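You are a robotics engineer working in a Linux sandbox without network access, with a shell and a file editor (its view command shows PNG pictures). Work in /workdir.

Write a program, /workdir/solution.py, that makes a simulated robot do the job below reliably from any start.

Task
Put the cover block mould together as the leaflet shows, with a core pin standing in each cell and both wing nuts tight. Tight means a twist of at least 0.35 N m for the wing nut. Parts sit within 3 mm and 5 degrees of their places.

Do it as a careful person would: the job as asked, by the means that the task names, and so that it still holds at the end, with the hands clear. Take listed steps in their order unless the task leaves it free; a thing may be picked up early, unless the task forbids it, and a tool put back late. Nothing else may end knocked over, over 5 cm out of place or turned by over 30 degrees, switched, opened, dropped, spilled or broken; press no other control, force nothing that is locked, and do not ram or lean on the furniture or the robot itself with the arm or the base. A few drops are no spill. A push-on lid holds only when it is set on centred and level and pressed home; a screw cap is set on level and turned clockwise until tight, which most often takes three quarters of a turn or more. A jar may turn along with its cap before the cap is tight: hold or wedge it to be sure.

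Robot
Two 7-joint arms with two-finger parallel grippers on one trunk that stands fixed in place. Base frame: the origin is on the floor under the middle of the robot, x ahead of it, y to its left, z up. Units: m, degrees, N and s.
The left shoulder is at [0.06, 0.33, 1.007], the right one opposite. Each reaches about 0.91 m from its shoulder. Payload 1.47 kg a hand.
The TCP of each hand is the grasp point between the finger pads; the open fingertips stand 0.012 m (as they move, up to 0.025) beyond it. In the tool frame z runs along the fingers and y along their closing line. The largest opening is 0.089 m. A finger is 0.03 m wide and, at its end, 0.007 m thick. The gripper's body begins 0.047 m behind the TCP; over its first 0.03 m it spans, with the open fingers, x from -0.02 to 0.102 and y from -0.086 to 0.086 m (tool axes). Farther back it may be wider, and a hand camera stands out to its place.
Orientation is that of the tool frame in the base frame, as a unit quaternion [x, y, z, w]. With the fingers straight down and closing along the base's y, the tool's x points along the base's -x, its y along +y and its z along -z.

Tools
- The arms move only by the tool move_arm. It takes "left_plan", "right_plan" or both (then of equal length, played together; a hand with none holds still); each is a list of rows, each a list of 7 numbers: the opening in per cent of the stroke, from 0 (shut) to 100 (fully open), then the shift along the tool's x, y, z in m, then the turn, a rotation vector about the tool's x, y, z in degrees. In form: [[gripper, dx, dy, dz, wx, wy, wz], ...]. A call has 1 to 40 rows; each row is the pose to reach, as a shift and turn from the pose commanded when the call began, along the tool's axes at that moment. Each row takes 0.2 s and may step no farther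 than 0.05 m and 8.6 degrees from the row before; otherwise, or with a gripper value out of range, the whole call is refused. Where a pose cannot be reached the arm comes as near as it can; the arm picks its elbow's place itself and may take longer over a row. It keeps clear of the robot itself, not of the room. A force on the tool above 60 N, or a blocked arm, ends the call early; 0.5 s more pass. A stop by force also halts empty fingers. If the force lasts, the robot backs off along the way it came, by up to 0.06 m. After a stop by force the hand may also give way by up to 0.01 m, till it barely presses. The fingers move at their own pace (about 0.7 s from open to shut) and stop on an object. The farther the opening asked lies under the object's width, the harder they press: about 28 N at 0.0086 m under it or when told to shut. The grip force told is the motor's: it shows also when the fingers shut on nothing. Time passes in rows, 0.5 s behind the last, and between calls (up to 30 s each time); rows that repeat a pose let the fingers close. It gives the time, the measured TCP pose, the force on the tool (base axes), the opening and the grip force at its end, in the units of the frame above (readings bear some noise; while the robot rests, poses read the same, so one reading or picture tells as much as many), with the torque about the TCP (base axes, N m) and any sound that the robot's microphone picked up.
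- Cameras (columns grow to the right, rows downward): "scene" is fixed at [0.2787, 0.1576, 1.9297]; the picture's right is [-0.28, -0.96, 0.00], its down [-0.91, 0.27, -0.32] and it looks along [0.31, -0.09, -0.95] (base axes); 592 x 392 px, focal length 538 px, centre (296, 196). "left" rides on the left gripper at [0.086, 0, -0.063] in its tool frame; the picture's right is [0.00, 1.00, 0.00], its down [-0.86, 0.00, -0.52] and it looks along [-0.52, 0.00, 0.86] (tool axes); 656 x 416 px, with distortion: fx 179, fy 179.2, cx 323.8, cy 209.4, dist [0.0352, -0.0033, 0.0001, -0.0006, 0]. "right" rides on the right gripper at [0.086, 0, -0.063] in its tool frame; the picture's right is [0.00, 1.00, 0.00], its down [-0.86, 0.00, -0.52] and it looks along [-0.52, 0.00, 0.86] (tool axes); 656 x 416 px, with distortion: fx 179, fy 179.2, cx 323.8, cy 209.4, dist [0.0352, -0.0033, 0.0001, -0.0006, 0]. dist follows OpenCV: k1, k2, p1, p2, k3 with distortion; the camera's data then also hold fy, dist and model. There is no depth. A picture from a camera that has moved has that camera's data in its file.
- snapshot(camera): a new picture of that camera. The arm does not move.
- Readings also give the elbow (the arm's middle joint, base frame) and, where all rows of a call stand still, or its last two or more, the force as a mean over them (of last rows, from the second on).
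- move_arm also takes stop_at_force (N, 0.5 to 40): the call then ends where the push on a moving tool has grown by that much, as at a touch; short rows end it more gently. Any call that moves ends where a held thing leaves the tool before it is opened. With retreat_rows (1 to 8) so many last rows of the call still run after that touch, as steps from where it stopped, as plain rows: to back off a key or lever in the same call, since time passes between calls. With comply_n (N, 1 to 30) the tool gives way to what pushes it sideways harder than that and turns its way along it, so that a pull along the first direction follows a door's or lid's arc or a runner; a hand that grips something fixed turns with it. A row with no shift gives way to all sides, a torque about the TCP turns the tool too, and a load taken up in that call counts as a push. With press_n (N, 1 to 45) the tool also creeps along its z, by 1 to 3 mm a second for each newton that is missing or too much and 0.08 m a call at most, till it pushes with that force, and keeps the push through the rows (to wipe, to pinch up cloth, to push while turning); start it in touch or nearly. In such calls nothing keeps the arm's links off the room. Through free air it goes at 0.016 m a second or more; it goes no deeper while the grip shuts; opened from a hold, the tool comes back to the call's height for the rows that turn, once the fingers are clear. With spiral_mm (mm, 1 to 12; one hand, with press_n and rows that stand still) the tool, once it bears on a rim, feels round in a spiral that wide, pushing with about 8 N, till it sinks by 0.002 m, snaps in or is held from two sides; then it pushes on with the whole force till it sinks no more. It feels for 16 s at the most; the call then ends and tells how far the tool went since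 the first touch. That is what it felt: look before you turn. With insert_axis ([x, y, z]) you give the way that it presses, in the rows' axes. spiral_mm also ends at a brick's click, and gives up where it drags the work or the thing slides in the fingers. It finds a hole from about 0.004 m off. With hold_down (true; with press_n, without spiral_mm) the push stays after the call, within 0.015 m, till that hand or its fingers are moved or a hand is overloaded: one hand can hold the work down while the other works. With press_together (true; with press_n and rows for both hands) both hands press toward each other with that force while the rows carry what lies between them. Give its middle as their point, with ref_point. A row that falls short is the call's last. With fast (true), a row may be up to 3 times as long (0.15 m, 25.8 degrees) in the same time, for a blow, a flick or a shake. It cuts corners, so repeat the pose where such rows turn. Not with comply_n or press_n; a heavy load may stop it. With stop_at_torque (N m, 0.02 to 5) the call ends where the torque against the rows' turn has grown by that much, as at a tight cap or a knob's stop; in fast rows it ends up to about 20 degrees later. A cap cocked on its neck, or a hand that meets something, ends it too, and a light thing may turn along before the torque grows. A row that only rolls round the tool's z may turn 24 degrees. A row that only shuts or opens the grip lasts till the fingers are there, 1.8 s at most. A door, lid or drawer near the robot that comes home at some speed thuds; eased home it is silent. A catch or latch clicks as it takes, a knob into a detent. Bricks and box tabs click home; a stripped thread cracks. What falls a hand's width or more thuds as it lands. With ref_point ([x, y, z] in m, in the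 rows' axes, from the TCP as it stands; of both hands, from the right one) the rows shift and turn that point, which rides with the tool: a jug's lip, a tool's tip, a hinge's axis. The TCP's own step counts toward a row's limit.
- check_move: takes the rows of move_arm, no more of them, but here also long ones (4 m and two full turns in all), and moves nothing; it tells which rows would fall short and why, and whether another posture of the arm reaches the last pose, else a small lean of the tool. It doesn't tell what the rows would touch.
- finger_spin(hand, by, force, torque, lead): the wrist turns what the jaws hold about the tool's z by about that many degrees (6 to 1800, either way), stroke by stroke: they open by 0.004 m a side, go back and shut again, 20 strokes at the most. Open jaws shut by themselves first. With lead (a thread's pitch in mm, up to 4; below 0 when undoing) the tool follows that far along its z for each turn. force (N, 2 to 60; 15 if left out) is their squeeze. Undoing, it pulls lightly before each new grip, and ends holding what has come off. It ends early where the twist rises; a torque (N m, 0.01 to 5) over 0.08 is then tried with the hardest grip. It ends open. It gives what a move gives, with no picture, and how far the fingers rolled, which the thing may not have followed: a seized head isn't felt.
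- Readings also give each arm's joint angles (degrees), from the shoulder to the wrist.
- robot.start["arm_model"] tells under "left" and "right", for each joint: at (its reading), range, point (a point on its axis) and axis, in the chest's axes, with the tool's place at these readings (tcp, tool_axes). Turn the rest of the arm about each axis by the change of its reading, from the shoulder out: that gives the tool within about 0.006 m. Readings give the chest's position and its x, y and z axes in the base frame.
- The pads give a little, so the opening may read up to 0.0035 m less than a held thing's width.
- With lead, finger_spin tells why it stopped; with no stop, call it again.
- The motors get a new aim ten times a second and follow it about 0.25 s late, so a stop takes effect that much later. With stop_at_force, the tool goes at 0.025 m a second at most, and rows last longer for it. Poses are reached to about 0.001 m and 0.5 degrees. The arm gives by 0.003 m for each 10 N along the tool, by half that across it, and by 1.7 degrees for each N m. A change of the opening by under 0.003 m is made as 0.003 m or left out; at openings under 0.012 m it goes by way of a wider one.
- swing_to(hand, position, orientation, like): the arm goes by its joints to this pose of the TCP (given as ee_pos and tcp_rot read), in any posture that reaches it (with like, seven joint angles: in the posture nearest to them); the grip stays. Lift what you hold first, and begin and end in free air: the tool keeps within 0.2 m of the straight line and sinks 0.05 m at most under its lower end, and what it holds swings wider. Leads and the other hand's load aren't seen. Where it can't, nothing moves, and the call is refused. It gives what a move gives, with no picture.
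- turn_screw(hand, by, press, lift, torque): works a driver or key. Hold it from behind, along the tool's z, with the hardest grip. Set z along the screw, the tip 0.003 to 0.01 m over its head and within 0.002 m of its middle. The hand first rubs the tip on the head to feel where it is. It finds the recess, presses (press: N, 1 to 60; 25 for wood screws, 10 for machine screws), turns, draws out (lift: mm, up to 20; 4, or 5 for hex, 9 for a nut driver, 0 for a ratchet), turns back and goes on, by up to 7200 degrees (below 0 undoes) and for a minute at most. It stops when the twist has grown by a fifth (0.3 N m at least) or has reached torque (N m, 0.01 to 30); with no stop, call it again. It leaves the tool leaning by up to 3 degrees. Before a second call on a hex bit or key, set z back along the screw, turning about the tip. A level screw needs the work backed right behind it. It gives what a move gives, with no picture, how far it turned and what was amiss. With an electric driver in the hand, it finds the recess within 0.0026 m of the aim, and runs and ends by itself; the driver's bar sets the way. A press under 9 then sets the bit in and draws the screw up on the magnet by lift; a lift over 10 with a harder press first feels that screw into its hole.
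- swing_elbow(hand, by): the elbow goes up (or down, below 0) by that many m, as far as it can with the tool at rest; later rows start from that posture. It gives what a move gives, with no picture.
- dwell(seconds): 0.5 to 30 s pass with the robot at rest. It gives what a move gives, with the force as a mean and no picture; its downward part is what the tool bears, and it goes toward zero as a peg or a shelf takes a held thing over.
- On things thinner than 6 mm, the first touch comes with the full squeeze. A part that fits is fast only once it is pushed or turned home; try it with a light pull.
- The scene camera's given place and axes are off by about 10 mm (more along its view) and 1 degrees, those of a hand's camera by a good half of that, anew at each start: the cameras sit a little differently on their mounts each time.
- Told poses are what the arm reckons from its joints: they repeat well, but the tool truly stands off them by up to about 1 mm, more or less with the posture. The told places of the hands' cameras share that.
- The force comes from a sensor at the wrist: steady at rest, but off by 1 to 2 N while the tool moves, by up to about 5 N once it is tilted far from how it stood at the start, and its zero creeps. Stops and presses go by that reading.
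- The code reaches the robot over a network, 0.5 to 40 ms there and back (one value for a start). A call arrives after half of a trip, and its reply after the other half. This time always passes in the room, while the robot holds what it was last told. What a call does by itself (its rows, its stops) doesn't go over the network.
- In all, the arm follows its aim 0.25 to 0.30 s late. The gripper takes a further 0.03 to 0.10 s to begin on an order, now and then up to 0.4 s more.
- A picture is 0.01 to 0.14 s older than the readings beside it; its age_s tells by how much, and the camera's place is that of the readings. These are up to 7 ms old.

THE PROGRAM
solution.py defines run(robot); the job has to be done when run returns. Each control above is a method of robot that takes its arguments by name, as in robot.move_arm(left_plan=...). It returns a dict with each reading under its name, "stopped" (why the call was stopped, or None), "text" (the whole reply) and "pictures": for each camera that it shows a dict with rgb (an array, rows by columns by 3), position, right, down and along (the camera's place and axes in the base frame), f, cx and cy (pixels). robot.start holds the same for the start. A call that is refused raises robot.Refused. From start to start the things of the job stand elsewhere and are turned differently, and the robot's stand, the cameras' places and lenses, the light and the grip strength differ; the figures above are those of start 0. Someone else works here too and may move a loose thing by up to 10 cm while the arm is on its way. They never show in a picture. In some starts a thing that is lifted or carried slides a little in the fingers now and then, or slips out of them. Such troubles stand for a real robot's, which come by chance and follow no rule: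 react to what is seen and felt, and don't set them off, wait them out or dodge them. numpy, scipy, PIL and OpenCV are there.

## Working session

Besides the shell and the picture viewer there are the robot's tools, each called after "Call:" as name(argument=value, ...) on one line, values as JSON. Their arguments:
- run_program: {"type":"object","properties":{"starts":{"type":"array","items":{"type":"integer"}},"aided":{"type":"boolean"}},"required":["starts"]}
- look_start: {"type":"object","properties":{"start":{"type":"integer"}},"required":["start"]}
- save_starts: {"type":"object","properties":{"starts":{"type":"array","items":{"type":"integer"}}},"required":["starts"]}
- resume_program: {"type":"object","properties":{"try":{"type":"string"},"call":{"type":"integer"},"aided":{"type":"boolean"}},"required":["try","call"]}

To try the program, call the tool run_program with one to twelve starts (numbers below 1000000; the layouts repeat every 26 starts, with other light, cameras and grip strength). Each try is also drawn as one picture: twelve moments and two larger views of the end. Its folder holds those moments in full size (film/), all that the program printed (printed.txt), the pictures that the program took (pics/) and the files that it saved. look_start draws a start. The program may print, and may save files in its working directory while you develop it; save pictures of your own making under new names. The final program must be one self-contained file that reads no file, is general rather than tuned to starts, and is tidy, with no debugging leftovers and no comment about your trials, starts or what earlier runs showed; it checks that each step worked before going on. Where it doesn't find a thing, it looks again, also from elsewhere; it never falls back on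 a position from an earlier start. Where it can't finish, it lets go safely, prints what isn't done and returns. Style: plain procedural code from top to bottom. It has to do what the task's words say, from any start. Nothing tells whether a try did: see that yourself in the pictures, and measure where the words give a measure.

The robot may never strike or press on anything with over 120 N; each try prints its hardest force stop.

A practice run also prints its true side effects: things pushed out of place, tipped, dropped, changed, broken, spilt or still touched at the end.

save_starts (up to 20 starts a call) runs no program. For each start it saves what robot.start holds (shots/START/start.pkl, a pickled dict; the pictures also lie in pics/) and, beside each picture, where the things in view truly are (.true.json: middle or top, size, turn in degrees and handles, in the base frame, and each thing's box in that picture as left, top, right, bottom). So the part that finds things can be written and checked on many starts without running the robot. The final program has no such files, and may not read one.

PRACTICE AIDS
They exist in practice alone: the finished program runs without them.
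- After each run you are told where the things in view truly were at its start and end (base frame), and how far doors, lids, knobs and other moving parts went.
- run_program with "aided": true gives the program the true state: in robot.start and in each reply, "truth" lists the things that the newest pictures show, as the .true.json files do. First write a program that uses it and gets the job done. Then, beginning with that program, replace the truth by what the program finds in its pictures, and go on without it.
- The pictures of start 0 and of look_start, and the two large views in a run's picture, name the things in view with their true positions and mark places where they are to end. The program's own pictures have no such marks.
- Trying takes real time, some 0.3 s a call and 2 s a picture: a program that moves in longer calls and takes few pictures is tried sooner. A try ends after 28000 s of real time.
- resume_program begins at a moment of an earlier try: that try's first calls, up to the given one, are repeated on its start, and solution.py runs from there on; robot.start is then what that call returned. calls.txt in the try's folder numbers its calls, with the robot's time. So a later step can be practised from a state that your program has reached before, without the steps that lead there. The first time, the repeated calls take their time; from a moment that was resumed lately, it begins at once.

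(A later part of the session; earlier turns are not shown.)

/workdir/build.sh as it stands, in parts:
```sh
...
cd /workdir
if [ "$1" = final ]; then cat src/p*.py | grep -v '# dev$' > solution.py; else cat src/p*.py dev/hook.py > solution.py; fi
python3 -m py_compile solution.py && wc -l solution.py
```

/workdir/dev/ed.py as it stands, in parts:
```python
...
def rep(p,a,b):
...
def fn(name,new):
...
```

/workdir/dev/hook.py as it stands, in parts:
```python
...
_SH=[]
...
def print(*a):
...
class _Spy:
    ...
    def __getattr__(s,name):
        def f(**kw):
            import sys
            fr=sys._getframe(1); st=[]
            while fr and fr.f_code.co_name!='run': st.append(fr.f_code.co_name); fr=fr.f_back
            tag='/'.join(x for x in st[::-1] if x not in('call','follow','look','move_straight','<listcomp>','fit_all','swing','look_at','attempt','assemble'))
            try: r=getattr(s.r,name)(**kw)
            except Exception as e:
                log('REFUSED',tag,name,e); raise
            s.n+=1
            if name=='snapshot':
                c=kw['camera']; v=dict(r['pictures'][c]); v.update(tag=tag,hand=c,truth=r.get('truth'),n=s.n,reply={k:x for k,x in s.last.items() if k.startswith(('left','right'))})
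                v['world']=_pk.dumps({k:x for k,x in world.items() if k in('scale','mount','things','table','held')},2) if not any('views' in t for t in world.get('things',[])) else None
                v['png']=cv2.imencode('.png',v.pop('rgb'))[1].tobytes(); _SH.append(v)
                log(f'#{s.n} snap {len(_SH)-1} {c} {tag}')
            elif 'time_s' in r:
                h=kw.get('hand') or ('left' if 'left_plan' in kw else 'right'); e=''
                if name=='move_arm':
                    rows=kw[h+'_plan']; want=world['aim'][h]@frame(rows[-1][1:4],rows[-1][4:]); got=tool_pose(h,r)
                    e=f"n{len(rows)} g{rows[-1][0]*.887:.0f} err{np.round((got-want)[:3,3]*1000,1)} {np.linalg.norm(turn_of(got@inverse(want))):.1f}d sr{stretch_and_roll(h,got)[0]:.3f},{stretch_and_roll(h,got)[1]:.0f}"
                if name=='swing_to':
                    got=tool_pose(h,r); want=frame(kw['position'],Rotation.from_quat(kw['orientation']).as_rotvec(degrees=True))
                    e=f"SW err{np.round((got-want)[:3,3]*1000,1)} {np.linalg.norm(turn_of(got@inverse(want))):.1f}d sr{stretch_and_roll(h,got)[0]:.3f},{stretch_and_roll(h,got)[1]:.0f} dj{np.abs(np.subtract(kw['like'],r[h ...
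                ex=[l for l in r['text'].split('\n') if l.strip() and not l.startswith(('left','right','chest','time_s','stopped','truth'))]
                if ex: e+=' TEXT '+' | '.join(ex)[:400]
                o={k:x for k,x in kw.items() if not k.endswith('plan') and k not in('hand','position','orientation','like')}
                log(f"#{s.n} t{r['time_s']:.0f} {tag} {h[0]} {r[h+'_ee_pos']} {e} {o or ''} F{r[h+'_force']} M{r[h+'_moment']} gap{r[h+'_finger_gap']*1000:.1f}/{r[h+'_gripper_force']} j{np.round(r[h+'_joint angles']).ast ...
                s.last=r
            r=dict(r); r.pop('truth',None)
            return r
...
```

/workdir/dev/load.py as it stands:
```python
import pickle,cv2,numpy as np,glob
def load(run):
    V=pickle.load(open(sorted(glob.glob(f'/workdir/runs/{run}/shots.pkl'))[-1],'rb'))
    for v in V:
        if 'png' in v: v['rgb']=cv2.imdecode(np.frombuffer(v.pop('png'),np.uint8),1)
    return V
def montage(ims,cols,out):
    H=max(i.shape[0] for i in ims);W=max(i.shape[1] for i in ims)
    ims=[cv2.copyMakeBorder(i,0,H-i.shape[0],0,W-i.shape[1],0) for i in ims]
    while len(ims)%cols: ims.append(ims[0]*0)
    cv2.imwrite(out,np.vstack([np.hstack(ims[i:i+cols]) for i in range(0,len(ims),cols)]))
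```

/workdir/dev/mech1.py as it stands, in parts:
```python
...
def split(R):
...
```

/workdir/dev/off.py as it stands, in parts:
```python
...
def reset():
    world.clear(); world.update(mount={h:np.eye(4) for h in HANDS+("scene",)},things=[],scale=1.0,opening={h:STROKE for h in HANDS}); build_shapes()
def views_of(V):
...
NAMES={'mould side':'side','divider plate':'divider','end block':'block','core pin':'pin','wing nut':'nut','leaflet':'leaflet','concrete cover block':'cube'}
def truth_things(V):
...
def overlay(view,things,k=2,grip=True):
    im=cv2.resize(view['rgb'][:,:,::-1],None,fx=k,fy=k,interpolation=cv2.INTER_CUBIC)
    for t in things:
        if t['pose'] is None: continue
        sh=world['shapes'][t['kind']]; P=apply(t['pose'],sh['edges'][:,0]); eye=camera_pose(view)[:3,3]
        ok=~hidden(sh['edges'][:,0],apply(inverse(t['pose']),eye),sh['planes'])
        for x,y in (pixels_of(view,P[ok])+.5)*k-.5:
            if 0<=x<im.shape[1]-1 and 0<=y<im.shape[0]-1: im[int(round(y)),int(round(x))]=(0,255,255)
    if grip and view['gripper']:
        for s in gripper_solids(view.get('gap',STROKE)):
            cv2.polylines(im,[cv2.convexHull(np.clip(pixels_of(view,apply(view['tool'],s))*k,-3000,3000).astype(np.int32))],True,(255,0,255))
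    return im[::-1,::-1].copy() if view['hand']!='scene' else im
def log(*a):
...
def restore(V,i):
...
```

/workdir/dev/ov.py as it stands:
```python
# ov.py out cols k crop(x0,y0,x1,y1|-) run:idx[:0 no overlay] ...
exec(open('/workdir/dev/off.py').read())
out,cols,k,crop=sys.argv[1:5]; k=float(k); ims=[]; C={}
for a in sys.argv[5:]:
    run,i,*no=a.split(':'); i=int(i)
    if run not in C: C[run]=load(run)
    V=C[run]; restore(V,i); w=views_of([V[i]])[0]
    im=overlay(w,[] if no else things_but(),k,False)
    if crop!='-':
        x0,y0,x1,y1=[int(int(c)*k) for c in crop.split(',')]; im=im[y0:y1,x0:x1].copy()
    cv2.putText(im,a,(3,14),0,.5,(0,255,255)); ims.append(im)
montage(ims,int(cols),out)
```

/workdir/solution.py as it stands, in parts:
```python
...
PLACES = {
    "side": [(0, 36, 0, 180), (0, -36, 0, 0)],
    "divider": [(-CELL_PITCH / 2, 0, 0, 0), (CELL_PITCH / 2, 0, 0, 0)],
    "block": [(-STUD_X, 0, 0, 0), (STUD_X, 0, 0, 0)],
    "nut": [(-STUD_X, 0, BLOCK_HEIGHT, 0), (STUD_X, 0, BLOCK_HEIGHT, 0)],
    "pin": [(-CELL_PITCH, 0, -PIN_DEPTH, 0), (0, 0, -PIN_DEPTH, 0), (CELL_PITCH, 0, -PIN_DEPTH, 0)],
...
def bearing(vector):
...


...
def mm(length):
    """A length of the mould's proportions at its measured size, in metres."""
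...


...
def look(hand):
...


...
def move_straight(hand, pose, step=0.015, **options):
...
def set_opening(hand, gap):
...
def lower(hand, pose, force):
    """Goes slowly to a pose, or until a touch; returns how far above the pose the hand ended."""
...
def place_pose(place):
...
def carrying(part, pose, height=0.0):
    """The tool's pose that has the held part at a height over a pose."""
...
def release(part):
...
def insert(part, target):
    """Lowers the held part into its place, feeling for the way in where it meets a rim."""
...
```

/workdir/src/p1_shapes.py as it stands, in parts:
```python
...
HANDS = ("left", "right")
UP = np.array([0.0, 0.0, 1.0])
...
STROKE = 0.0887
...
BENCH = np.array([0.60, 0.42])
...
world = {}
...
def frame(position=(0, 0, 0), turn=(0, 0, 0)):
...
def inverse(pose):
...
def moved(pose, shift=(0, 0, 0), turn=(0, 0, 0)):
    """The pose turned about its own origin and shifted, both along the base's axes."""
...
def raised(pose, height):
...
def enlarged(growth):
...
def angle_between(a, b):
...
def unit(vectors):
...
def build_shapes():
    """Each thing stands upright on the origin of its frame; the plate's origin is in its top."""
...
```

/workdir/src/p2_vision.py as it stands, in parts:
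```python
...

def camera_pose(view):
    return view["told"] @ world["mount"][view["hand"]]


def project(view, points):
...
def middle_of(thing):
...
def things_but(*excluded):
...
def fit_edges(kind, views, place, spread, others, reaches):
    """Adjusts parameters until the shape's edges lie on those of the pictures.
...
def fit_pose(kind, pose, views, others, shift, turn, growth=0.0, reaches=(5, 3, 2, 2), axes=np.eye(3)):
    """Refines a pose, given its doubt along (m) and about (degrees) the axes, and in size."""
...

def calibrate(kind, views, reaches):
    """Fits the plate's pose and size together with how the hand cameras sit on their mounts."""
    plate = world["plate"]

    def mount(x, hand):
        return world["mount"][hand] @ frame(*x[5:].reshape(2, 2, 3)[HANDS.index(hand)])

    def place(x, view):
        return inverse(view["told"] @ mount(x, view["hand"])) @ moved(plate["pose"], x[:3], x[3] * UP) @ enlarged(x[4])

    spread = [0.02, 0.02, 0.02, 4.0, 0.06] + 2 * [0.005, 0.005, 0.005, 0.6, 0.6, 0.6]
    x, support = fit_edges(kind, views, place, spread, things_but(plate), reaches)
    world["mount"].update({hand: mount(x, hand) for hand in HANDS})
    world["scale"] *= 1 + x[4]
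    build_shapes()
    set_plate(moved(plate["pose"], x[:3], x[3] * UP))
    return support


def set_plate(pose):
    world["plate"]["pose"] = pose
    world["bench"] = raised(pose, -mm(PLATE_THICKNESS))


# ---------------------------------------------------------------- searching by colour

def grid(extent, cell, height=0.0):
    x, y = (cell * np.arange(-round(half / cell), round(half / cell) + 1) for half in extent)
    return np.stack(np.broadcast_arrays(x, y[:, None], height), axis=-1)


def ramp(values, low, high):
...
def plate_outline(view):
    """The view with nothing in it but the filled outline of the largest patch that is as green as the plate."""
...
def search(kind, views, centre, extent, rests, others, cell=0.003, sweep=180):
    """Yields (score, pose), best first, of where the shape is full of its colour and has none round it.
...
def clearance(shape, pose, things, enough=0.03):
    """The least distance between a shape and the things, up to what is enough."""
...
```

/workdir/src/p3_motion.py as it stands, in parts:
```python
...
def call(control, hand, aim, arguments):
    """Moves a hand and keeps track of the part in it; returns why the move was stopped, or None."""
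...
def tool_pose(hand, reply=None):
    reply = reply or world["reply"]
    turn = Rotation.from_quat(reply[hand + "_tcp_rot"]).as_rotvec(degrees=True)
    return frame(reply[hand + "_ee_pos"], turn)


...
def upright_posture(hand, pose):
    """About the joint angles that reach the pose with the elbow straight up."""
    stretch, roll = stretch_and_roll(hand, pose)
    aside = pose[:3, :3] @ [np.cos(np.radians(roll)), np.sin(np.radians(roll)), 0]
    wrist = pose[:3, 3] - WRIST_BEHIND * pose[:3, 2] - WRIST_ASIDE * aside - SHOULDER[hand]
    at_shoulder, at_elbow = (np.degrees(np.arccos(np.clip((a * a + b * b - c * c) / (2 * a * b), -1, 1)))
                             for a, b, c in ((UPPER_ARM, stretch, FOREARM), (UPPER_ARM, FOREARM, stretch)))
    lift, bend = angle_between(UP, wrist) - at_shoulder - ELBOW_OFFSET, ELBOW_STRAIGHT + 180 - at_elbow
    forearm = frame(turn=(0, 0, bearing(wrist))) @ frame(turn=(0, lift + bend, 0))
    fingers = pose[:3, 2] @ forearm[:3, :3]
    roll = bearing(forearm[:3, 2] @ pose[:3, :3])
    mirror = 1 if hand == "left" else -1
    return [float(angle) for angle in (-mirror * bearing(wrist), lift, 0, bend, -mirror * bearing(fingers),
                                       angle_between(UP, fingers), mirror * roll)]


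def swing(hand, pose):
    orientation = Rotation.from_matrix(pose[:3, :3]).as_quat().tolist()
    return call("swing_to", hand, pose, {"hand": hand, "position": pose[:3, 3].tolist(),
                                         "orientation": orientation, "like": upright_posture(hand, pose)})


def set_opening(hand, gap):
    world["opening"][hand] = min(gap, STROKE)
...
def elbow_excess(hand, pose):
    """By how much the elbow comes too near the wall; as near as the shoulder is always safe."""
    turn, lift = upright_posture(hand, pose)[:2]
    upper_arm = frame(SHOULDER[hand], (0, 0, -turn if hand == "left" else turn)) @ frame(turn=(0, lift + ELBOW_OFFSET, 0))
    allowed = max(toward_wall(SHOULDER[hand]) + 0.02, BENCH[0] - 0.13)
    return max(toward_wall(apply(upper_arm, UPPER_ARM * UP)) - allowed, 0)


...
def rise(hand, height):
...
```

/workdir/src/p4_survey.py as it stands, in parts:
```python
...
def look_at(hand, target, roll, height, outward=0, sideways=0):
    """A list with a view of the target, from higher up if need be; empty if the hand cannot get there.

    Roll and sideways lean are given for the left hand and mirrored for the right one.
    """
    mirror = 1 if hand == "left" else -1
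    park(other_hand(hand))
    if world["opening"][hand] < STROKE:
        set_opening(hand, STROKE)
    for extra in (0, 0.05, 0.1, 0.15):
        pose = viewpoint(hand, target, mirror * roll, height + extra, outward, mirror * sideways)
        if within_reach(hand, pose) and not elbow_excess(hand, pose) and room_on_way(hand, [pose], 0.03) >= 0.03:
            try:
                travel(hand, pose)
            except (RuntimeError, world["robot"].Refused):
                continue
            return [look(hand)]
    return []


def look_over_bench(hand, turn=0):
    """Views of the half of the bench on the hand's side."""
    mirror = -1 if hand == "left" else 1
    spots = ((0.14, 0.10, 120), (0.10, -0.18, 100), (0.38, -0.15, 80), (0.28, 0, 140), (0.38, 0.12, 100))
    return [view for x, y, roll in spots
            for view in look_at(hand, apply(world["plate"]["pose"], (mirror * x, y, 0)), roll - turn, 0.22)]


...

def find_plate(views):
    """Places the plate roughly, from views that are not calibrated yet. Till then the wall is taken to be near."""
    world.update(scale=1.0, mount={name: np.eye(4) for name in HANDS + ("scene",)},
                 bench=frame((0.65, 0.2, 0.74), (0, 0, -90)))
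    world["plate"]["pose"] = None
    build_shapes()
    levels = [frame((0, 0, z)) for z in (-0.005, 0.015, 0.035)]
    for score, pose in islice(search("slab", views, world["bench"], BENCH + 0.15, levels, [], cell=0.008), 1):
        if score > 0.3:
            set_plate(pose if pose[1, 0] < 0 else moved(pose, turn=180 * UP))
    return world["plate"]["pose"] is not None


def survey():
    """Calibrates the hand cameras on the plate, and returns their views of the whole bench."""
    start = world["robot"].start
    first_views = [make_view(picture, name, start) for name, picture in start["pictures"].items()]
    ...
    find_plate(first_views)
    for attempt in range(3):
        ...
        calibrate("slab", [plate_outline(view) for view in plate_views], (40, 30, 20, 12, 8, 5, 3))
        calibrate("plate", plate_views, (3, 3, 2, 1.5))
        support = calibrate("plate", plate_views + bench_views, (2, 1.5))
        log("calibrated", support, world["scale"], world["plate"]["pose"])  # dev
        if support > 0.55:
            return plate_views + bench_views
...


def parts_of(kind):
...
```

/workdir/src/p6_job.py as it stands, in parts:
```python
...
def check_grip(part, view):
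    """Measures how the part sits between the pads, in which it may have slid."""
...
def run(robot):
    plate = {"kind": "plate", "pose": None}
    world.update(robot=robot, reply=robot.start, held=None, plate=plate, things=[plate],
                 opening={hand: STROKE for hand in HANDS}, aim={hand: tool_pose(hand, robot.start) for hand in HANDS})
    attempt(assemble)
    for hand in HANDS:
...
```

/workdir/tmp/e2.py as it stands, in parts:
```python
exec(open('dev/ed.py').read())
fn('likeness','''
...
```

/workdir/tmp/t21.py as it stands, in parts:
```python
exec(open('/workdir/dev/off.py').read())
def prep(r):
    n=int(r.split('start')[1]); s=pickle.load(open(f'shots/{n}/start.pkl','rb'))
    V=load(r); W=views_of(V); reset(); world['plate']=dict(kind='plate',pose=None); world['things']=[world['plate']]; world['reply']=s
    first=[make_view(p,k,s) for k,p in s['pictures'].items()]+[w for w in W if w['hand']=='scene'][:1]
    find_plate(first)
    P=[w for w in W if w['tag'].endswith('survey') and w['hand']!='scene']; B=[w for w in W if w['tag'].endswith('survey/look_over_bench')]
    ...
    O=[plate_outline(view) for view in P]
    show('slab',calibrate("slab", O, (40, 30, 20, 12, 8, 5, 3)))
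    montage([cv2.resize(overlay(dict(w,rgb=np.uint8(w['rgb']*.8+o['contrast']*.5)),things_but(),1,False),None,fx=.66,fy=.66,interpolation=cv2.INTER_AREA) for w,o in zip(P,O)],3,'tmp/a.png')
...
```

```bash
cd /workdir && cat > tmp/e3.py <<'E'
exec(open('dev/ed.py').read())
fn('camera_pose','''
def camera_pose(view):
    return moved(view["told"], world["offset"][view["hand"]]) @ world["mount"][view["hand"]]
''')
fn('calibrate','''
def calibrate(kind, views, reaches):
    """Fits the plate's pose and size, how the hand cameras sit on their mounts, and how far the arms disagree."""
    plate = world["plate"]

    def remount(x, hand):
        return frame(*x[8:].reshape(2, 2, 3)[HANDS.index(hand)])

    def place(x, view):
        camera = moved(camera_pose(view), MIRROR[view["hand"]] * x[5:8]) @ remount(x, view["hand"])
        return inverse(camera) @ moved(plate["pose"], x[:3], x[3] * UP) @ enlarged(x[4])

    spread = [0.02, 0.02, 0.02, 4.0, 0.06] + 3 * [0.0007] + 2 * [0.005, 0.005, 0.005, 0.6, 0.6, 0.6]
    x, support = fit_edges(kind, views, place, spread, things_but(plate), reaches)
    for hand in HANDS:
        world["mount"][hand] = world["mount"][hand] @ remount(x, hand)
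        world["offset"][hand] = world["offset"][hand] + MIRROR[hand] * x[5:8]
    world["scale"] *= 1 + x[4]
    build_shapes()
    set_plate(moved(plate["pose"], x[:3], x[3] * UP))
    return support


def forget_calibration():
    """Starts from the robot's own figures. Until the plate is seen, the wall is taken to be near."""
    cameras = HANDS + ("scene",)
    world.update(scale=1.0, mount=dict.fromkeys(cameras, np.eye(4)), offset=dict.fromkeys(cameras, np.zeros(3)),
                 bench=frame((0.65, 0.2, 0.74), (0, 0, -90)))
    world["plate"]["pose"] = None
    build_shapes()
''')
rep(1,'UP = np','MIRROR = {"left": 1, "right": -1}\nUP = np')
rep(3,'return frame(reply[hand + "_ee_pos"], turn)','return frame(reply[hand + "_ee_pos"] + world["offset"][hand], turn)')
fn('swing','''
def swing(hand, pose):
    position = (pose[:3, 3] - world["offset"][hand]).tolist()
    orientation = Rotation.from_matrix(pose[:3, :3]).as_quat().tolist()
    return call("swing_to", hand, pose, {"hand": hand, "position": position, "orientation": orientation,
                                         "like": upright_posture(hand, pose)})
''')
rep(3,'''    mirror = 1 if hand == "left" else -1
    return [float''','''    mirror = MIRROR[hand]
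    return [float''')
rep(3,'(0, 0, -turn if hand == "left" else turn))','-MIRROR[hand] * turn * UP)')
rep(4,'''    mirror = 1 if hand == "left" else -1
    park''','''    park''')
rep(4,'mirror * roll, height + extra, outward, mirror * sideways','MIRROR[hand] * roll, height + extra, outward, MIRROR[hand] * sideways')
rep(4,'''    mirror = -1 if hand == "left" else 1
''','')
rep(4,'(mirror * x, y, 0)','(-MIRROR[hand] * x, y, 0)')
fn('find_plate','''
def find_plate(views):
    """Places the plate roughly, from views that are not calibrated yet."""
    forget_calibration()
    levels = [frame((0, 0, z)) for z in (-0.005, 0.015, 0.035)]
    for score, pose in islice(search("slab", views, world["bench"], BENCH + 0.15, levels, [], cell=0.008), 1):
        if score > 0.25:
            set_plate(pose if pose[1, 0] < 0 else moved(pose, turn=180 * UP))
    return world["plate"]["pose"] is not None
''')
rep(4,'calibrate("plate", plate_views, (3, 3, 2, 1.5))','calibrate("plate", plate_views, (4, 3, 3, 2, 2, 1.5))')
rep(4,'if support > 0.55:','if support > 0.7 - 0.08 * attempt:')
rep(6,'''    world.update(robot=robot, reply=robot.start, held=None, plate=plate, things=[plate],
                 opening={hand: STROKE for hand in HANDS}, aim={hand: tool_pose(hand, robot.start) for hand in HANDS})
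''','''    world.update(robot=robot, reply=robot.start, held=None, plate=plate, things=[plate])
    forget_calibration()
    world.update(opening=dict.fromkeys(HANDS, STROKE), aim={hand: tool_pose(hand) for hand in HANDS})
''')
rep('dev/off.py','things=[],scale=1.0','offset={h:np.zeros(3) for h in HANDS+("scene",)},things=[],scale=1.0')
rep('dev/hook.py',"('scale','mount',","('scale','mount','offset',")
E
python3 tmp/e3.py; cat > tmp/t24.py <<'E'
__name__='x'; exec(open('tmp/t21.py').read())
R={int(r.split('start')[1]):r.split('/')[1] for r in sorted(glob.glob('runs/01[2-7]_*'))}
for n,r in sorted(R.items())[int(sys.argv[1])::2]:
    W,P,B,z,s=prep(r)
    if len(P)!=12: P=W[3:9]+W[14:20]; B=W[9:14]+W[20:25]
    o=[r,len(P)]
    def per(): return [round(float(fit_pose('plate',world['plate']['pose'],[v for v in P if v['hand']==h],[],(0,0,0),(0,0,0),reaches=(1.5,))[1]),2) for h in HANDS]
    def M(): return np.hstack([world['mount'][h][:3,3]*1000 for h in HANDS])
    o+=[round(calibrate("slab", [plate_outline(view) for view in P], (40, 30, 20, 12, 8, 5, 3)),2)]; a=M()
    calibrate("plate", P, (4,3, 3, 2,2, 1.5)); o+=[round(calibrate("plate", P+B, (2, 1.5)),2)]; o+=[per(),np.abs(M()-a).max().round(1)]; a=M()
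    o+=[(world['offset']['left']*1000).round(1),round((world['bench'][2,3]-z)*1000,1),round(world['scale']-s,3)]
    print(*o,flush=True)
E
(OMP_NUM_THREADS=1 python3 tmp/t24.py 0 > tmp/o0 2>&1 & OMP_NUM_THREADS=1 python3 tmp/t24.py 1 > tmp/o1 2>&1; wait); cat tmp/o0 tmp/o1
cat > dev/slide.py <<'E'
exec(open('/workdir/dev/off.py').read())
for r in sys.argv[1:]:
    r=r.split('/')[-1]; V=load(r)
    for i,v in enumerate(V):
        w=pickle.loads(v['world']); p=w.get('held')
        if not p: continue
        restore(V,i); T=[t for t in v['truth'] or [] if NAMES.get(t['name'])==p['kind']]
        if not T: continue
        t=min(T,key=lambda t:np.linalg.norm(t['centre']-middle_of(p))); d=(t['centre']-middle_of(p))@tool_pose(p['hand'])[:3,:3]*1000
        tilt=t['tilt']-angle_between(p['pose'][:3,2],UP)
        if np.linalg.norm(d)>3 or abs(tilt)>2.5: print(r,i,p['kind'],d.round(1),round(tilt))
E
python3 dev/slide.py runs/014* runs/015* runs/016_start[0-5] runs/017_start{7,8,9,10,11,12}
```

```text
Traceback (most recent call last):
  File "/workdir/tmp/t24.py", line 4, in <module>
    W,P,B,z,s=prep(r)
              ~~~~^^^
  File "<string>", line 4, in prep
  File "<string>", line 10, in views_of
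  File "/workdir/src/p2_vision.py", line 16, in make_view
    view["gripper"] = [apply(tool_pose(hand, reply), solid)
                             ~~~~~~~~~^^^^^^^^^^^^^
  File "/workdir/src/p3_motion.py", line 29, in tool_pose
    return frame(reply[hand + "_ee_pos"] + world["offset"][hand], turn)
                                           ~~~~~^^^^^^^^^^
KeyError: 'offset'
Traceback (most recent call last):
  File "/workdir/tmp/t24.py", line 4, in <module>
    W,P,B,z,s=prep(r)
              ~~~~^^^
  File "<string>", line 4, in prep
  File "<string>", line 10, in views_of
  File "/workdir/src/p2_vision.py", line 16, in make_view
    view["gripper"] = [apply(tool_pose(hand, reply), solid)
                             ~~~~~~~~~^^^^^^^^^^^^^
  File "/workdir/src/p3_motion.py", line 29, in tool_pose
    return frame(reply[hand + "_ee_pos"] + world["offset"][hand], turn)
                                           ~~~~~^^^^^^^^^^
KeyError: 'offset'
016_start5 28 side [-0.1  0.4  4. ] 0
017_start11 37 divider [ 0.2 -0.1  3.8] 1
017_start11 40 block [ 0.9  0.2 22.7] 0
017_start11 41 block [ 0.7 -0.7 22.1] 1
017_start11 42 block [ 0.1 -0.7 21.8] 0
017_start11 43 block [-0.1 -0.6 21.4] 0
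017_start11 44 block [-0.8 -0.1 21.2] 1
017_start11 49 block [0.7 0.2 4.4] 0
017_start11 52 nut [ 0.3  0.5 -0.8] 4
017_start11 55 nut [-0.2  0.7 -0.9] 4
017_start11 56 nut [ 0.8  0.1 -0.9] 4
017_start11 57 nut [ 0.4  0.2 -2.7] 5
017_start12 40 block [ 2.6 -0.1  1.6] 0
```

```bash
cd /workdir && sed -i "s/V=load(r); W=views_of(V); reset();/reset(); V=load(r); W=views_of(V);/" tmp/t21.py; (OMP_NUM_THREADS=1 python3 tmp/t24.py 0 > tmp/o0 2>&1 & OMP_NUM_THREADS=1 python3 tmp/t24.py 1 > tmp/o1 2>&1; wait); cat tmp/o0 tmp/o1
cat > dev/exp.py <<'E'
# exp.py run snapidx expfile : builds solution.py that restores the world of that snapshot and runs experiment()
import sys,glob,pickle; sys.path.insert(0,'/workdir/dev')
from load import *
V=load(sys.argv[1]); v=V[int(sys.argv[2])]
src=''.join(open(f).read() for f in sorted(glob.glob('/workdir/src/p*.py')))
src+='\n'+open(sys.argv[3]).read()+f'''
def run(robot):
    import pickle
    world.update(offset=dict.fromkeys(HANDS+("scene",),np.zeros(3))); world.update(pickle.loads({v['world']!r})); build_shapes()
    world['plate']=world['things'][0]; set_plate(world['plate']['pose'])
    world.update(robot=robot,reply=robot.start)
    world.update(opening={{h:0 if world['held'] and world['held']['hand']==h else robot.start[h+'_finger_gap'] for h in HANDS}},aim={{h:tool_pose(h) for h in HANDS}})
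    experiment()
'''+open('/workdir/dev/hook.py').read()
open('/workdir/solution.py','w').write(src); print('resume at call',v['n'],v['tag'])
E
cat > tmp/x1.py <<'E'
def truth_near(hand,point):
    look(hand); t=min(_SH[-1]['truth'],key=lambda t:np.linalg.norm(t['centre']-point)); return t
def experiment():
    part=world['held']; hand=part['hand']; place=place_pose(PLACES['pin'][0]); target=frame(place[:3,3],bearing(part['pose'][:3,0])*UP)
    rng=np.random.default_rng(0); mid=place[:3,3]+mm(38)*UP
    for i in range(10):
        off=np.append(rng.uniform(-1,1,2)*.001,0) if i else np.array([-.0007,.0003,0])
        seen=moved(target,off)
        move_straight(hand,carrying(part,seen,0.018))
        lower(hand,carrying(part,seen,-0.003),10); F=world['reply'][hand+'_force']
        a=truth_near(hand,mid)
        release(part); b=truth_near(hand,mid)
        world['robot'].dwell(seconds=2); c=truth_near(hand,mid)
        print(i,(off*1000).round(1),F,*[(((t['centre']-mid)*1000).round(1).tolist(),t['tilt']) for t in (a,b,c)])
        if c['tilt']>2: break
        set_opening(hand,0); world['held']=part
E
python3 dev/exp.py 017_start10 56 tmp/x1.py; sed -n 429,434p runs/017_start10/calls.txt | cut -c1-150
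```

```text
016_start0 12 0.64 0.81 [0.77, 0.85] 2.1 [-0.  -0.9  1. ] 0.1 -0.001
016_start2 12 0.75 0.81 [0.82, 0.84] 2.9 [ 0.  -0.  -0.4] 0.9 0.002
016_start4 12 0.7 0.84 [0.82, 0.84] 2.1 [-0.1  0.2  0.5] -0.6 0.002
017_start6 12 0.82 0.84 [0.81, 0.85] 2.7 [-0.5  0.5  0.4] -0.5 0.002
017_start8 12 0.71 0.79 [0.77, 0.84] 3.1 [-0.3 -1.   0.2] -0.2 -0.001
017_start10 12 0.72 0.81 [0.77, 0.84] 5.0 [ 0.1 -0.1  0.3] 0.5 0.003
017_start12 12 0.69 0.78 [0.8, 0.8] 6.5 [-0.9 -0.1  1.2] -0.6 0.003
012_start16 12 0.77 0.83 [0.86, 0.81] 1.6 [-0.2 -0.2 -0.5] -0.1 -0.001
014_start25 12 0.71 0.79 [0.76, 0.82] 2.5 [ 0.1  0.  -0.3] -0.6 0.001
015_start1 12 0.74 0.83 [0.84, 0.83] 1.8 [0.2 0.3 0.4] 0.1 0.0
016_start3 12 0.82 0.82 [0.77, 0.86] 4.5 [-0.8  0.1 -0.6] -0.3 -0.001
016_start5 12 0.78 0.83 [0.82, 0.85] 3.9 [1.1 0.1 0.4] 0.7 0.002
017_start7 12 0.72 0.73 [0.73, 0.82] 9.7 [ 0.4 -0.8 -0.8] 0.7 0.0
017_start9 12 0.69 0.81 [0.82, 0.82] 1.7 [-0.2 -0.2 -0.4] 0.0 0.001
017_start11 12 0.81 0.8 [0.83, 0.76] 4.4 [ 0.1  0.1 -0.5] 0.2 0.0
017_start13 12 0.7 0.84 [0.85, 0.84] 1.3 [0.2 0.1 0.3] -0.8 0.002
012_start20 12 0.61 0.84 [0.85, 0.84] 6.1 [ 0.3 -0.   0.2] 0.3 0.001
resume at call 431 attempt/assemble/attempt/work_on/insert/aim
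429 696.5 s swing_to
430 699.5 s move_arm
431 699.6 s snapshot
432 700.8 s move_arm
433 703.0 s move_arm
434 704.4 s move_arm
```

Call:
resume_program(try="017_start10", call=430, aided=true)

```text
start 10: the program ran to its end; ended at 707 s after 7 calls; force stops 0; side effects: none; picture: runs/021_start10/film.png
truly, at the start (base frame, m): mould side middle [0.434, 0.147, 0.752], turned -172.0 degrees; divider plate middle [0.629, -0.169, 0.769], turned -86.0 degrees; end block middle [0.553, 0.463, 0.757], turned -68.0 degrees; mould side middle [0.609, 0.339, 0.752], turned 170.0 degrees; divider plate middle [0.632, -0.222, 0.769], turned -86.0 degrees; end block middle [0.492, -0.008, 0.757], turned 41.0 degrees; core pin middle [0.728, -0.155, 0.778], turned -86.0 degrees; core pin middle [0.732, -0.209, 0.778], turned -86.0 degrees; core pin middle [0.735, -0.262, 0.778], turned -86.0 degrees; wing nut middle [0.785, 0.408, 0.744], turned -129.0 degrees; wing nut middle [0.804, -0.031, 0.744], turned 123.0 degrees
truly, at the end (base frame, m): mould side middle [0.635, 0.051, 0.769], turned -86.0 degrees; divider plate middle [0.672, 0.083, 0.78], turned -86.0 degrees; end block middle [0.666, 0.164, 0.774], turned -86.0 degrees; mould side middle [0.712, 0.056, 0.769], turned 94.0 degrees; divider plate middle [0.676, 0.023, 0.78], turned -86.0 degrees; end block middle [0.682, -0.057, 0.774], turned 94.0 degrees; core pin middle [0.669, 0.108, 0.775], turned 5.0 degrees; core pin middle [0.732, -0.209, 0.778], turned -86.0 degrees; core pin middle [0.735, -0.262, 0.778], turned -86.0 degrees; wing nut middle [0.666, 0.163, 0.814], turned -44.0 degrees; wing nut middle [0.681, -0.057, 0.814], turned 172.0 degrees; leaflet middle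 [0.988, 0.05, 0.874], turned -84.0 degrees
0 [-0.7  0.3  0. ] [-1.1, -0.9, 4.0] ([-0.9, 0.5, -0.8], 0) ([-1.9, -4.5, -0.8], 8) ([-1.9, -4.5, -0.8], 8)
```

```bash
cd /workdir && python3 tmp/t21.py 017_start7
```

```text
017_start7 12 10 0.749 0.992
rough 0 1.0 <0.6900 -0.0400 0.7550 y-90.0 t0.0> -10.0 [0. 0. 0.] [0. 0. 0.] [0. 0. 0.] [0. 0. 0.]
slab 0.722 0.965 <0.6765 -0.0338 0.7649 y-90.5 t0.0> 0.5 [-2.8 -2.4  0.6] [-5.7 -1.6  4.1] [-0.4  0.3 -0.1] [-0.   0.2  0.1]
plate 0.779 0.984 <0.6751 -0.0334 0.7655 y-90.6 t0.0> 0.7 [-3.7 -1.8 -6.3] [-6.5 -2.3 -1.7] [-0.6  0.4  0.1] [-0.3  0.3  0.3]
all 0.731 0.992 <0.6749 -0.0335 0.7656 y-90.4 t0.0> 0.7 [-3.  -0.8 -9. ] [-6.9 -1.6 -3.4] [-0.5  0.3 -0.2] [-0.2  0.4  0.2]
```

View /workdir/tmp/a.png

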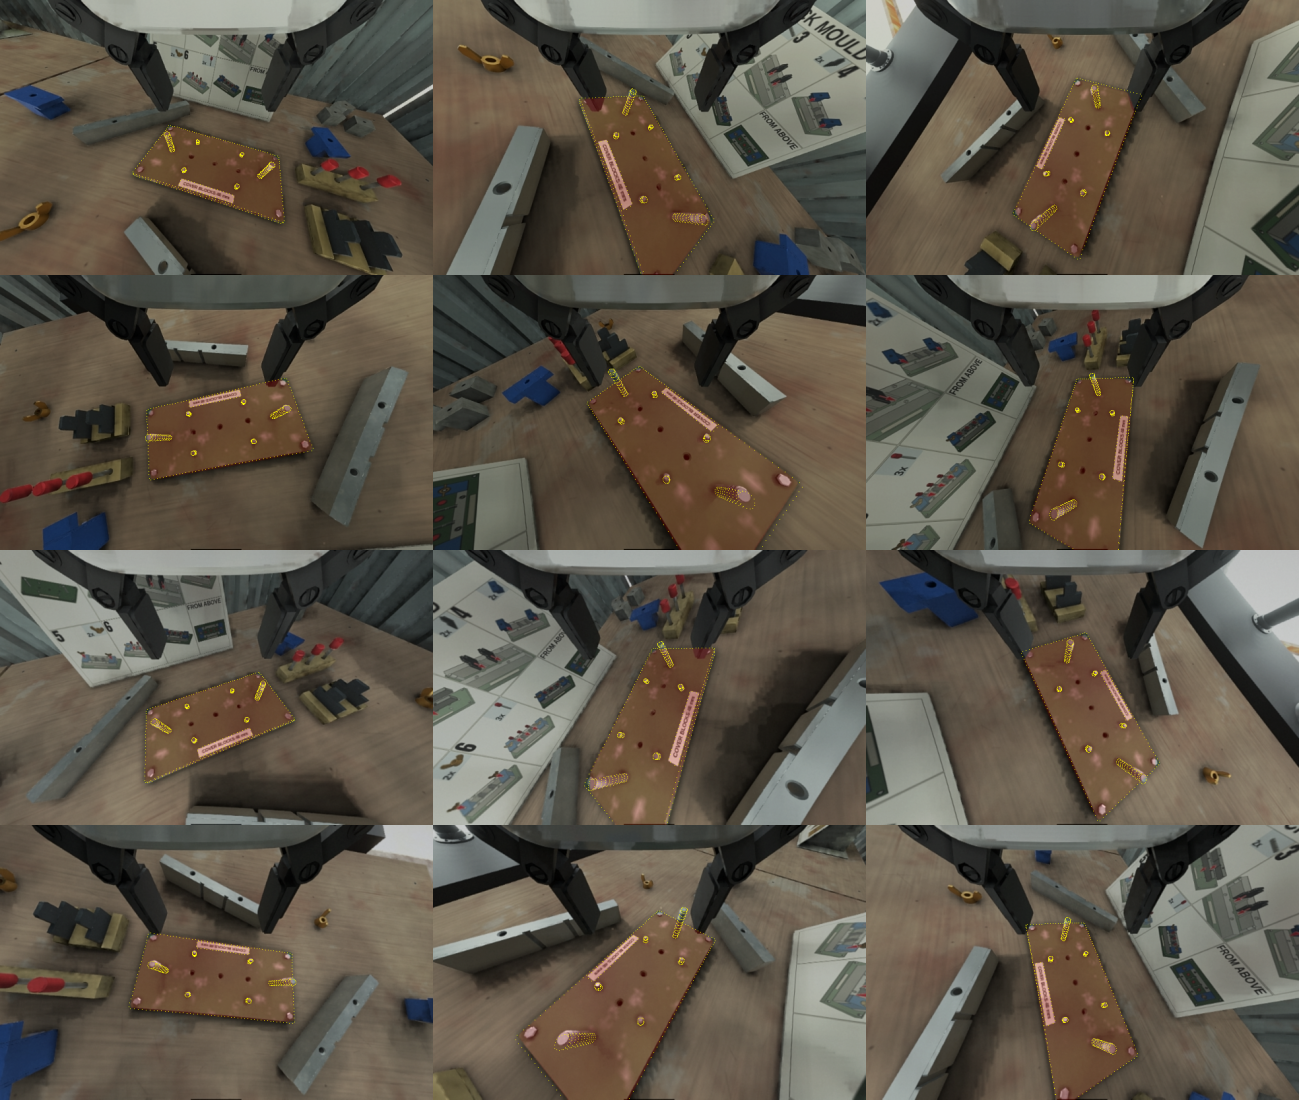

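```bash
cd /workdir && python3 - <<'E'
exec(open('dev/ed.py').read())
rep(4,'(4, 3, 3, 2, 2, 1.5))','(5, 4, 3, 3, 3, 2, 2, 2, 1.5))')
rep(4,'bench_views, (2, 1.5))','bench_views, (2, 2, 1.5))')
E
cat > tmp/x1.py <<'E'
def truth_near(hand,point):
    look(hand); t=min(_SH[-1]['truth'],key=lambda t:np.linalg.norm(t['centre']-point)); return t
def experiment():
    part=world['held']; hand=part['hand']; place=place_pose(PLACES['pin'][0]); target=frame(place[:3,3],bearing(part['pose'][:3,0])*UP)
    rng=np.random.default_rng(0); mid=place[:3,3]+mm(38)*UP
    for i in range(30):
        off=np.append(rng.uniform(-1,1,2)*.0008,0)
        seen=moved(target,off)
        move_straight(hand,carrying(part,seen,0.02)); check_grip(part,look(hand)); move_straight(hand,carrying(part,seen,0.018))
        lower(hand,carrying(part,seen,-0.003),10); z=tool_pose(hand)[2,3]
        v=i%3
        move_straight(hand,raised(world['aim'][hand],z-world['aim'][hand][2,3]+[0,.001,.003][v]))
        F=world['reply'][hand+'_force']; dz=tool_pose(hand)[2,3]-z
        release(part); c=truth_near(hand,mid); d=(c['centre']-mid)*[1,1,0]
        print(i,v,(off*1000).round(1),F,round(dz*1000,1),(d*1000).round(1).tolist(),c['tilt'])
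        if c['tilt']>2:
            set_opening(hand,.042)
            p=moved(frame(mid+d)@frame(turn=np.cross(UP,unit(d))*c['tilt'])@frame(-mid)@target)
            move_straight(hand,carrying(part,p))
        set_opening(hand,0); world['held']=part
        rise(hand,.018)
E
python3 dev/exp.py 017_start10 56 tmp/x1.py
```

```text
resume at call 431 attempt/assemble/attempt/work_on/insert/aim
```

Call:
resume_program(try="017_start10", call=430, aided=true)

```text
start 10: the program crashed; ended at 834 s after 132 calls; force stops 0; side effects: gang plate0 is still touched; picture: runs/022_start10/film.png
truly, at the start (base frame, m): mould side middle [0.434, 0.147, 0.752], turned -172.0 degrees; divider plate middle [0.629, -0.169, 0.769], turned -86.0 degrees; end block middle [0.553, 0.463, 0.757], turned -68.0 degrees; mould side middle [0.609, 0.339, 0.752], turned 170.0 degrees; divider plate middle [0.632, -0.222, 0.769], turned -86.0 degrees; end block middle [0.492, -0.008, 0.757], turned 41.0 degrees; core pin middle [0.728, -0.155, 0.778], turned -86.0 degrees; core pin middle [0.732, -0.209, 0.778], turned -86.0 degrees; core pin middle [0.735, -0.262, 0.778], turned -86.0 degrees; wing nut middle [0.785, 0.408, 0.744], turned -129.0 degrees; wing nut middle [0.804, -0.031, 0.744], turned 123.0 degrees
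truly, at the end (base frame, m): mould side middle [0.635, 0.051, 0.769], turned -86.0 degrees; divider plate middle [0.671, 0.083, 0.787], turned -86.0 degrees; end block middle [0.666, 0.164, 0.774], turned -86.0 degrees; mould side middle [0.712, 0.056, 0.769], turned 94.0 degrees; divider plate middle [0.676, 0.023, 0.78], turned -86.0 degrees; core pin middle [0.668, 0.108, 0.775], turned 26.0 degrees; core pin middle [0.732, -0.209, 0.778], turned -86.0 degrees; core pin middle [0.735, -0.262, 0.778], turned -86.0 degrees; wing nut middle [0.666, 0.163, 0.814], turned -44.0 degrees; leaflet middle [0.988, 0.05, 0.874], turned -84.0 degrees
0 0 [ 0.2 -0.4  0. ] [0.0, 0.8, 0.5] 0.0 [-0.9, 0.5, -0.0] 0
1 1 [-0.7 -0.8  0. ] [0.0, 0.6, 0.1] 1.1 [-0.9, 0.5, -0.0] 0
2 2 [0.5 0.7 0. ] [-1.4, 0.2, -0.2] 2.9 [-0.9, 0.5, -0.0] 1
3 0 [0.2 0.4 0. ] [-0.4, 1.0, 0.8] 0.0 [-0.9, 0.5, -0.0] 0
4 1 [0.1 0.7 0. ] [0.1, 0.8, 0.0] 1.6 [-3.9, -0.5, 0.0] 4
5 2 [ 0.5 -0.8  0. ] [-0.6, 0.9, 0.1] 2.8 [-1.9, 0.5, -0.0] 1
6 0 [ 0.6 -0.7  0. ] [-0.2, 0.9, 0.9] 0.0 [-1.9, -0.5, -0.0] 1
7 1 [ 0.4 -0.5  0. ] [-0.3, 0.7, 0.1] 1.0 [-0.9, -0.5, -0.0] 0
8 2 [0.6 0.1 0. ] [0.0, 0.6, 0.1] 2.9 [-1.9, 0.5, -0.0] 0
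9 0 [-0.3 -0.1  0. ] [-0.3, 0.7, 0.5] 0.0 [-0.9, 0.5, -0.0] 0
10 1 [-0.8 -0.6  0. ] [-0.1, 1.0, -0.1] 0.8 [-1.9, 0.5, -0.0] 1
11 2 [0.3 0.2 0. ] [0.1, 0.8, 0.0] 2.9 [-1.9, 1.5, -0.0] 1
12 0 [ 0.2 -0.2  0. ] [0.3, 1.0, 0.5] -0.2 [1.1, 3.5, -0.0] 7
13 1 [0.8 0.8 0. ] [0.2, 0.6, -0.1] 0.8 [-2.9, -7.5, 0.0] 21
Traceback (most recent call last):
  File "solution.py", line 1473, in run
    try: _run(_Spy(robot))
         ~~~~^^^^^^^^^^^^^
  File "solution.py", line 1427, in run
    experiment()
    ~~~~~~~~~~^^
  File "solution.py", line 1419, in experiment
    rise(hand,.018)
    ~~~~^^^^^^^^^^^
  File "solution.py", line 879, in rise
    move_straight(hand, drawn_back(hand, raised(world["aim"][hand], height), 0, 0))
    ~~~~~~~~~~~~~^^^^^^^^^^^^^^^^^^^^^^^^^^^^^^^^^^^^^^^^^^^^^^^^^^^^^^^^^^^^^^^^^^
  File "solution.py", line 743, in move_straight
    return follow(hand, poses_between(hand, world["aim"][hand], pose, step) + 2 * [pose], **options)
  File "solution.py", line 736, in follow
    stopped = call("move_arm", hand, batch[-1], {hand + "_plan": rows, **options})
  File "solution.py", line 673, in call
    lose(part, "slipped out of the fingers")
    ~~~~^^^^^^^^^^^^^^^^^^^^^^^^^^^^^^^^^^^^
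  File "solution.py", line 679, in lose
    raise RuntimeError(f"a {part['kind']} {why}")
RuntimeError: a pin slipped out of the fingers
```

```bash
cd /workdir && grep -E "found|PLAN" runs/017_start6/log.txt | head -16; cat > tmp/t27.py <<'E'
exec(open('/workdir/dev/off.py').read())
import json
V=load('017_start6'); restore(V,23); T=truth_things(V[:23])
L=[t for t in T if t['kind']=='leaflet'][0]; log(L['pose'],L['size'],parts_of('leaflet')[0]['pose'],np.linalg.norm(parts_of('leaflet')[0]['pose'][:3,0]))
for t in T:
    if t['kind']=='side': log(t['pose'],clearance(world['shapes']['side'],t['pose'],parts_of('leaflet')))
E
python3 tmp/t27.py; python3 dev/ov.py tmp/a.png 2 1 - 017_start6:23 017_start6:25
```

```text
   found block <0.4404 0.1637 0.7401 y-23.9 t0.0>
   found block <0.7588 -0.0042 0.7408 y-12.2 t0.0>
   found side <0.5300 0.4374 0.7408 y-152.6 t0.0>
   found nut <0.7109 0.6225 0.7413 y173.1 t0.0>
   found nut <0.7281 -0.1980 0.7410 y-138.6 t0.0>
   found pin <0.6765 -0.0074 0.7468 y120.5 t0.0>
   found pin <0.6786 -0.1091 0.7468 y106.2 t0.0>
   found pin <0.6777 -0.0582 0.7467 y107.1 t0.0>
   found divider <0.5781 -0.0657 0.7463 y91.3 t0.0>
   found divider <0.5770 -0.0151 0.7463 y91.3 t0.0>
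   found side <0.8335 0.2752 0.7519 y93.8 t90.0>
PLAN side (0, 36, 0, 180) None None
   found side <0.8334 0.2752 0.7518 y93.9 t90.0>
PLAN side (0, 36, 0, 180) None None
   found side <0.8335 0.2752 0.7519 y94.0 t90.0>
PLAN side (0, 36, 0, 180) None None
<0.9490 0.2080 0.7410 y-89.0 t0.0> [0.419, 0.192, 0.265] <0.9541 0.2069 0.7406 y-89.2 t0.0> 0.992
<0.8020 0.2730 0.7410 y-86.0 t0.0> 0.03
<0.5290 0.4370 0.7410 y-153.0 t0.0> 0.03
```

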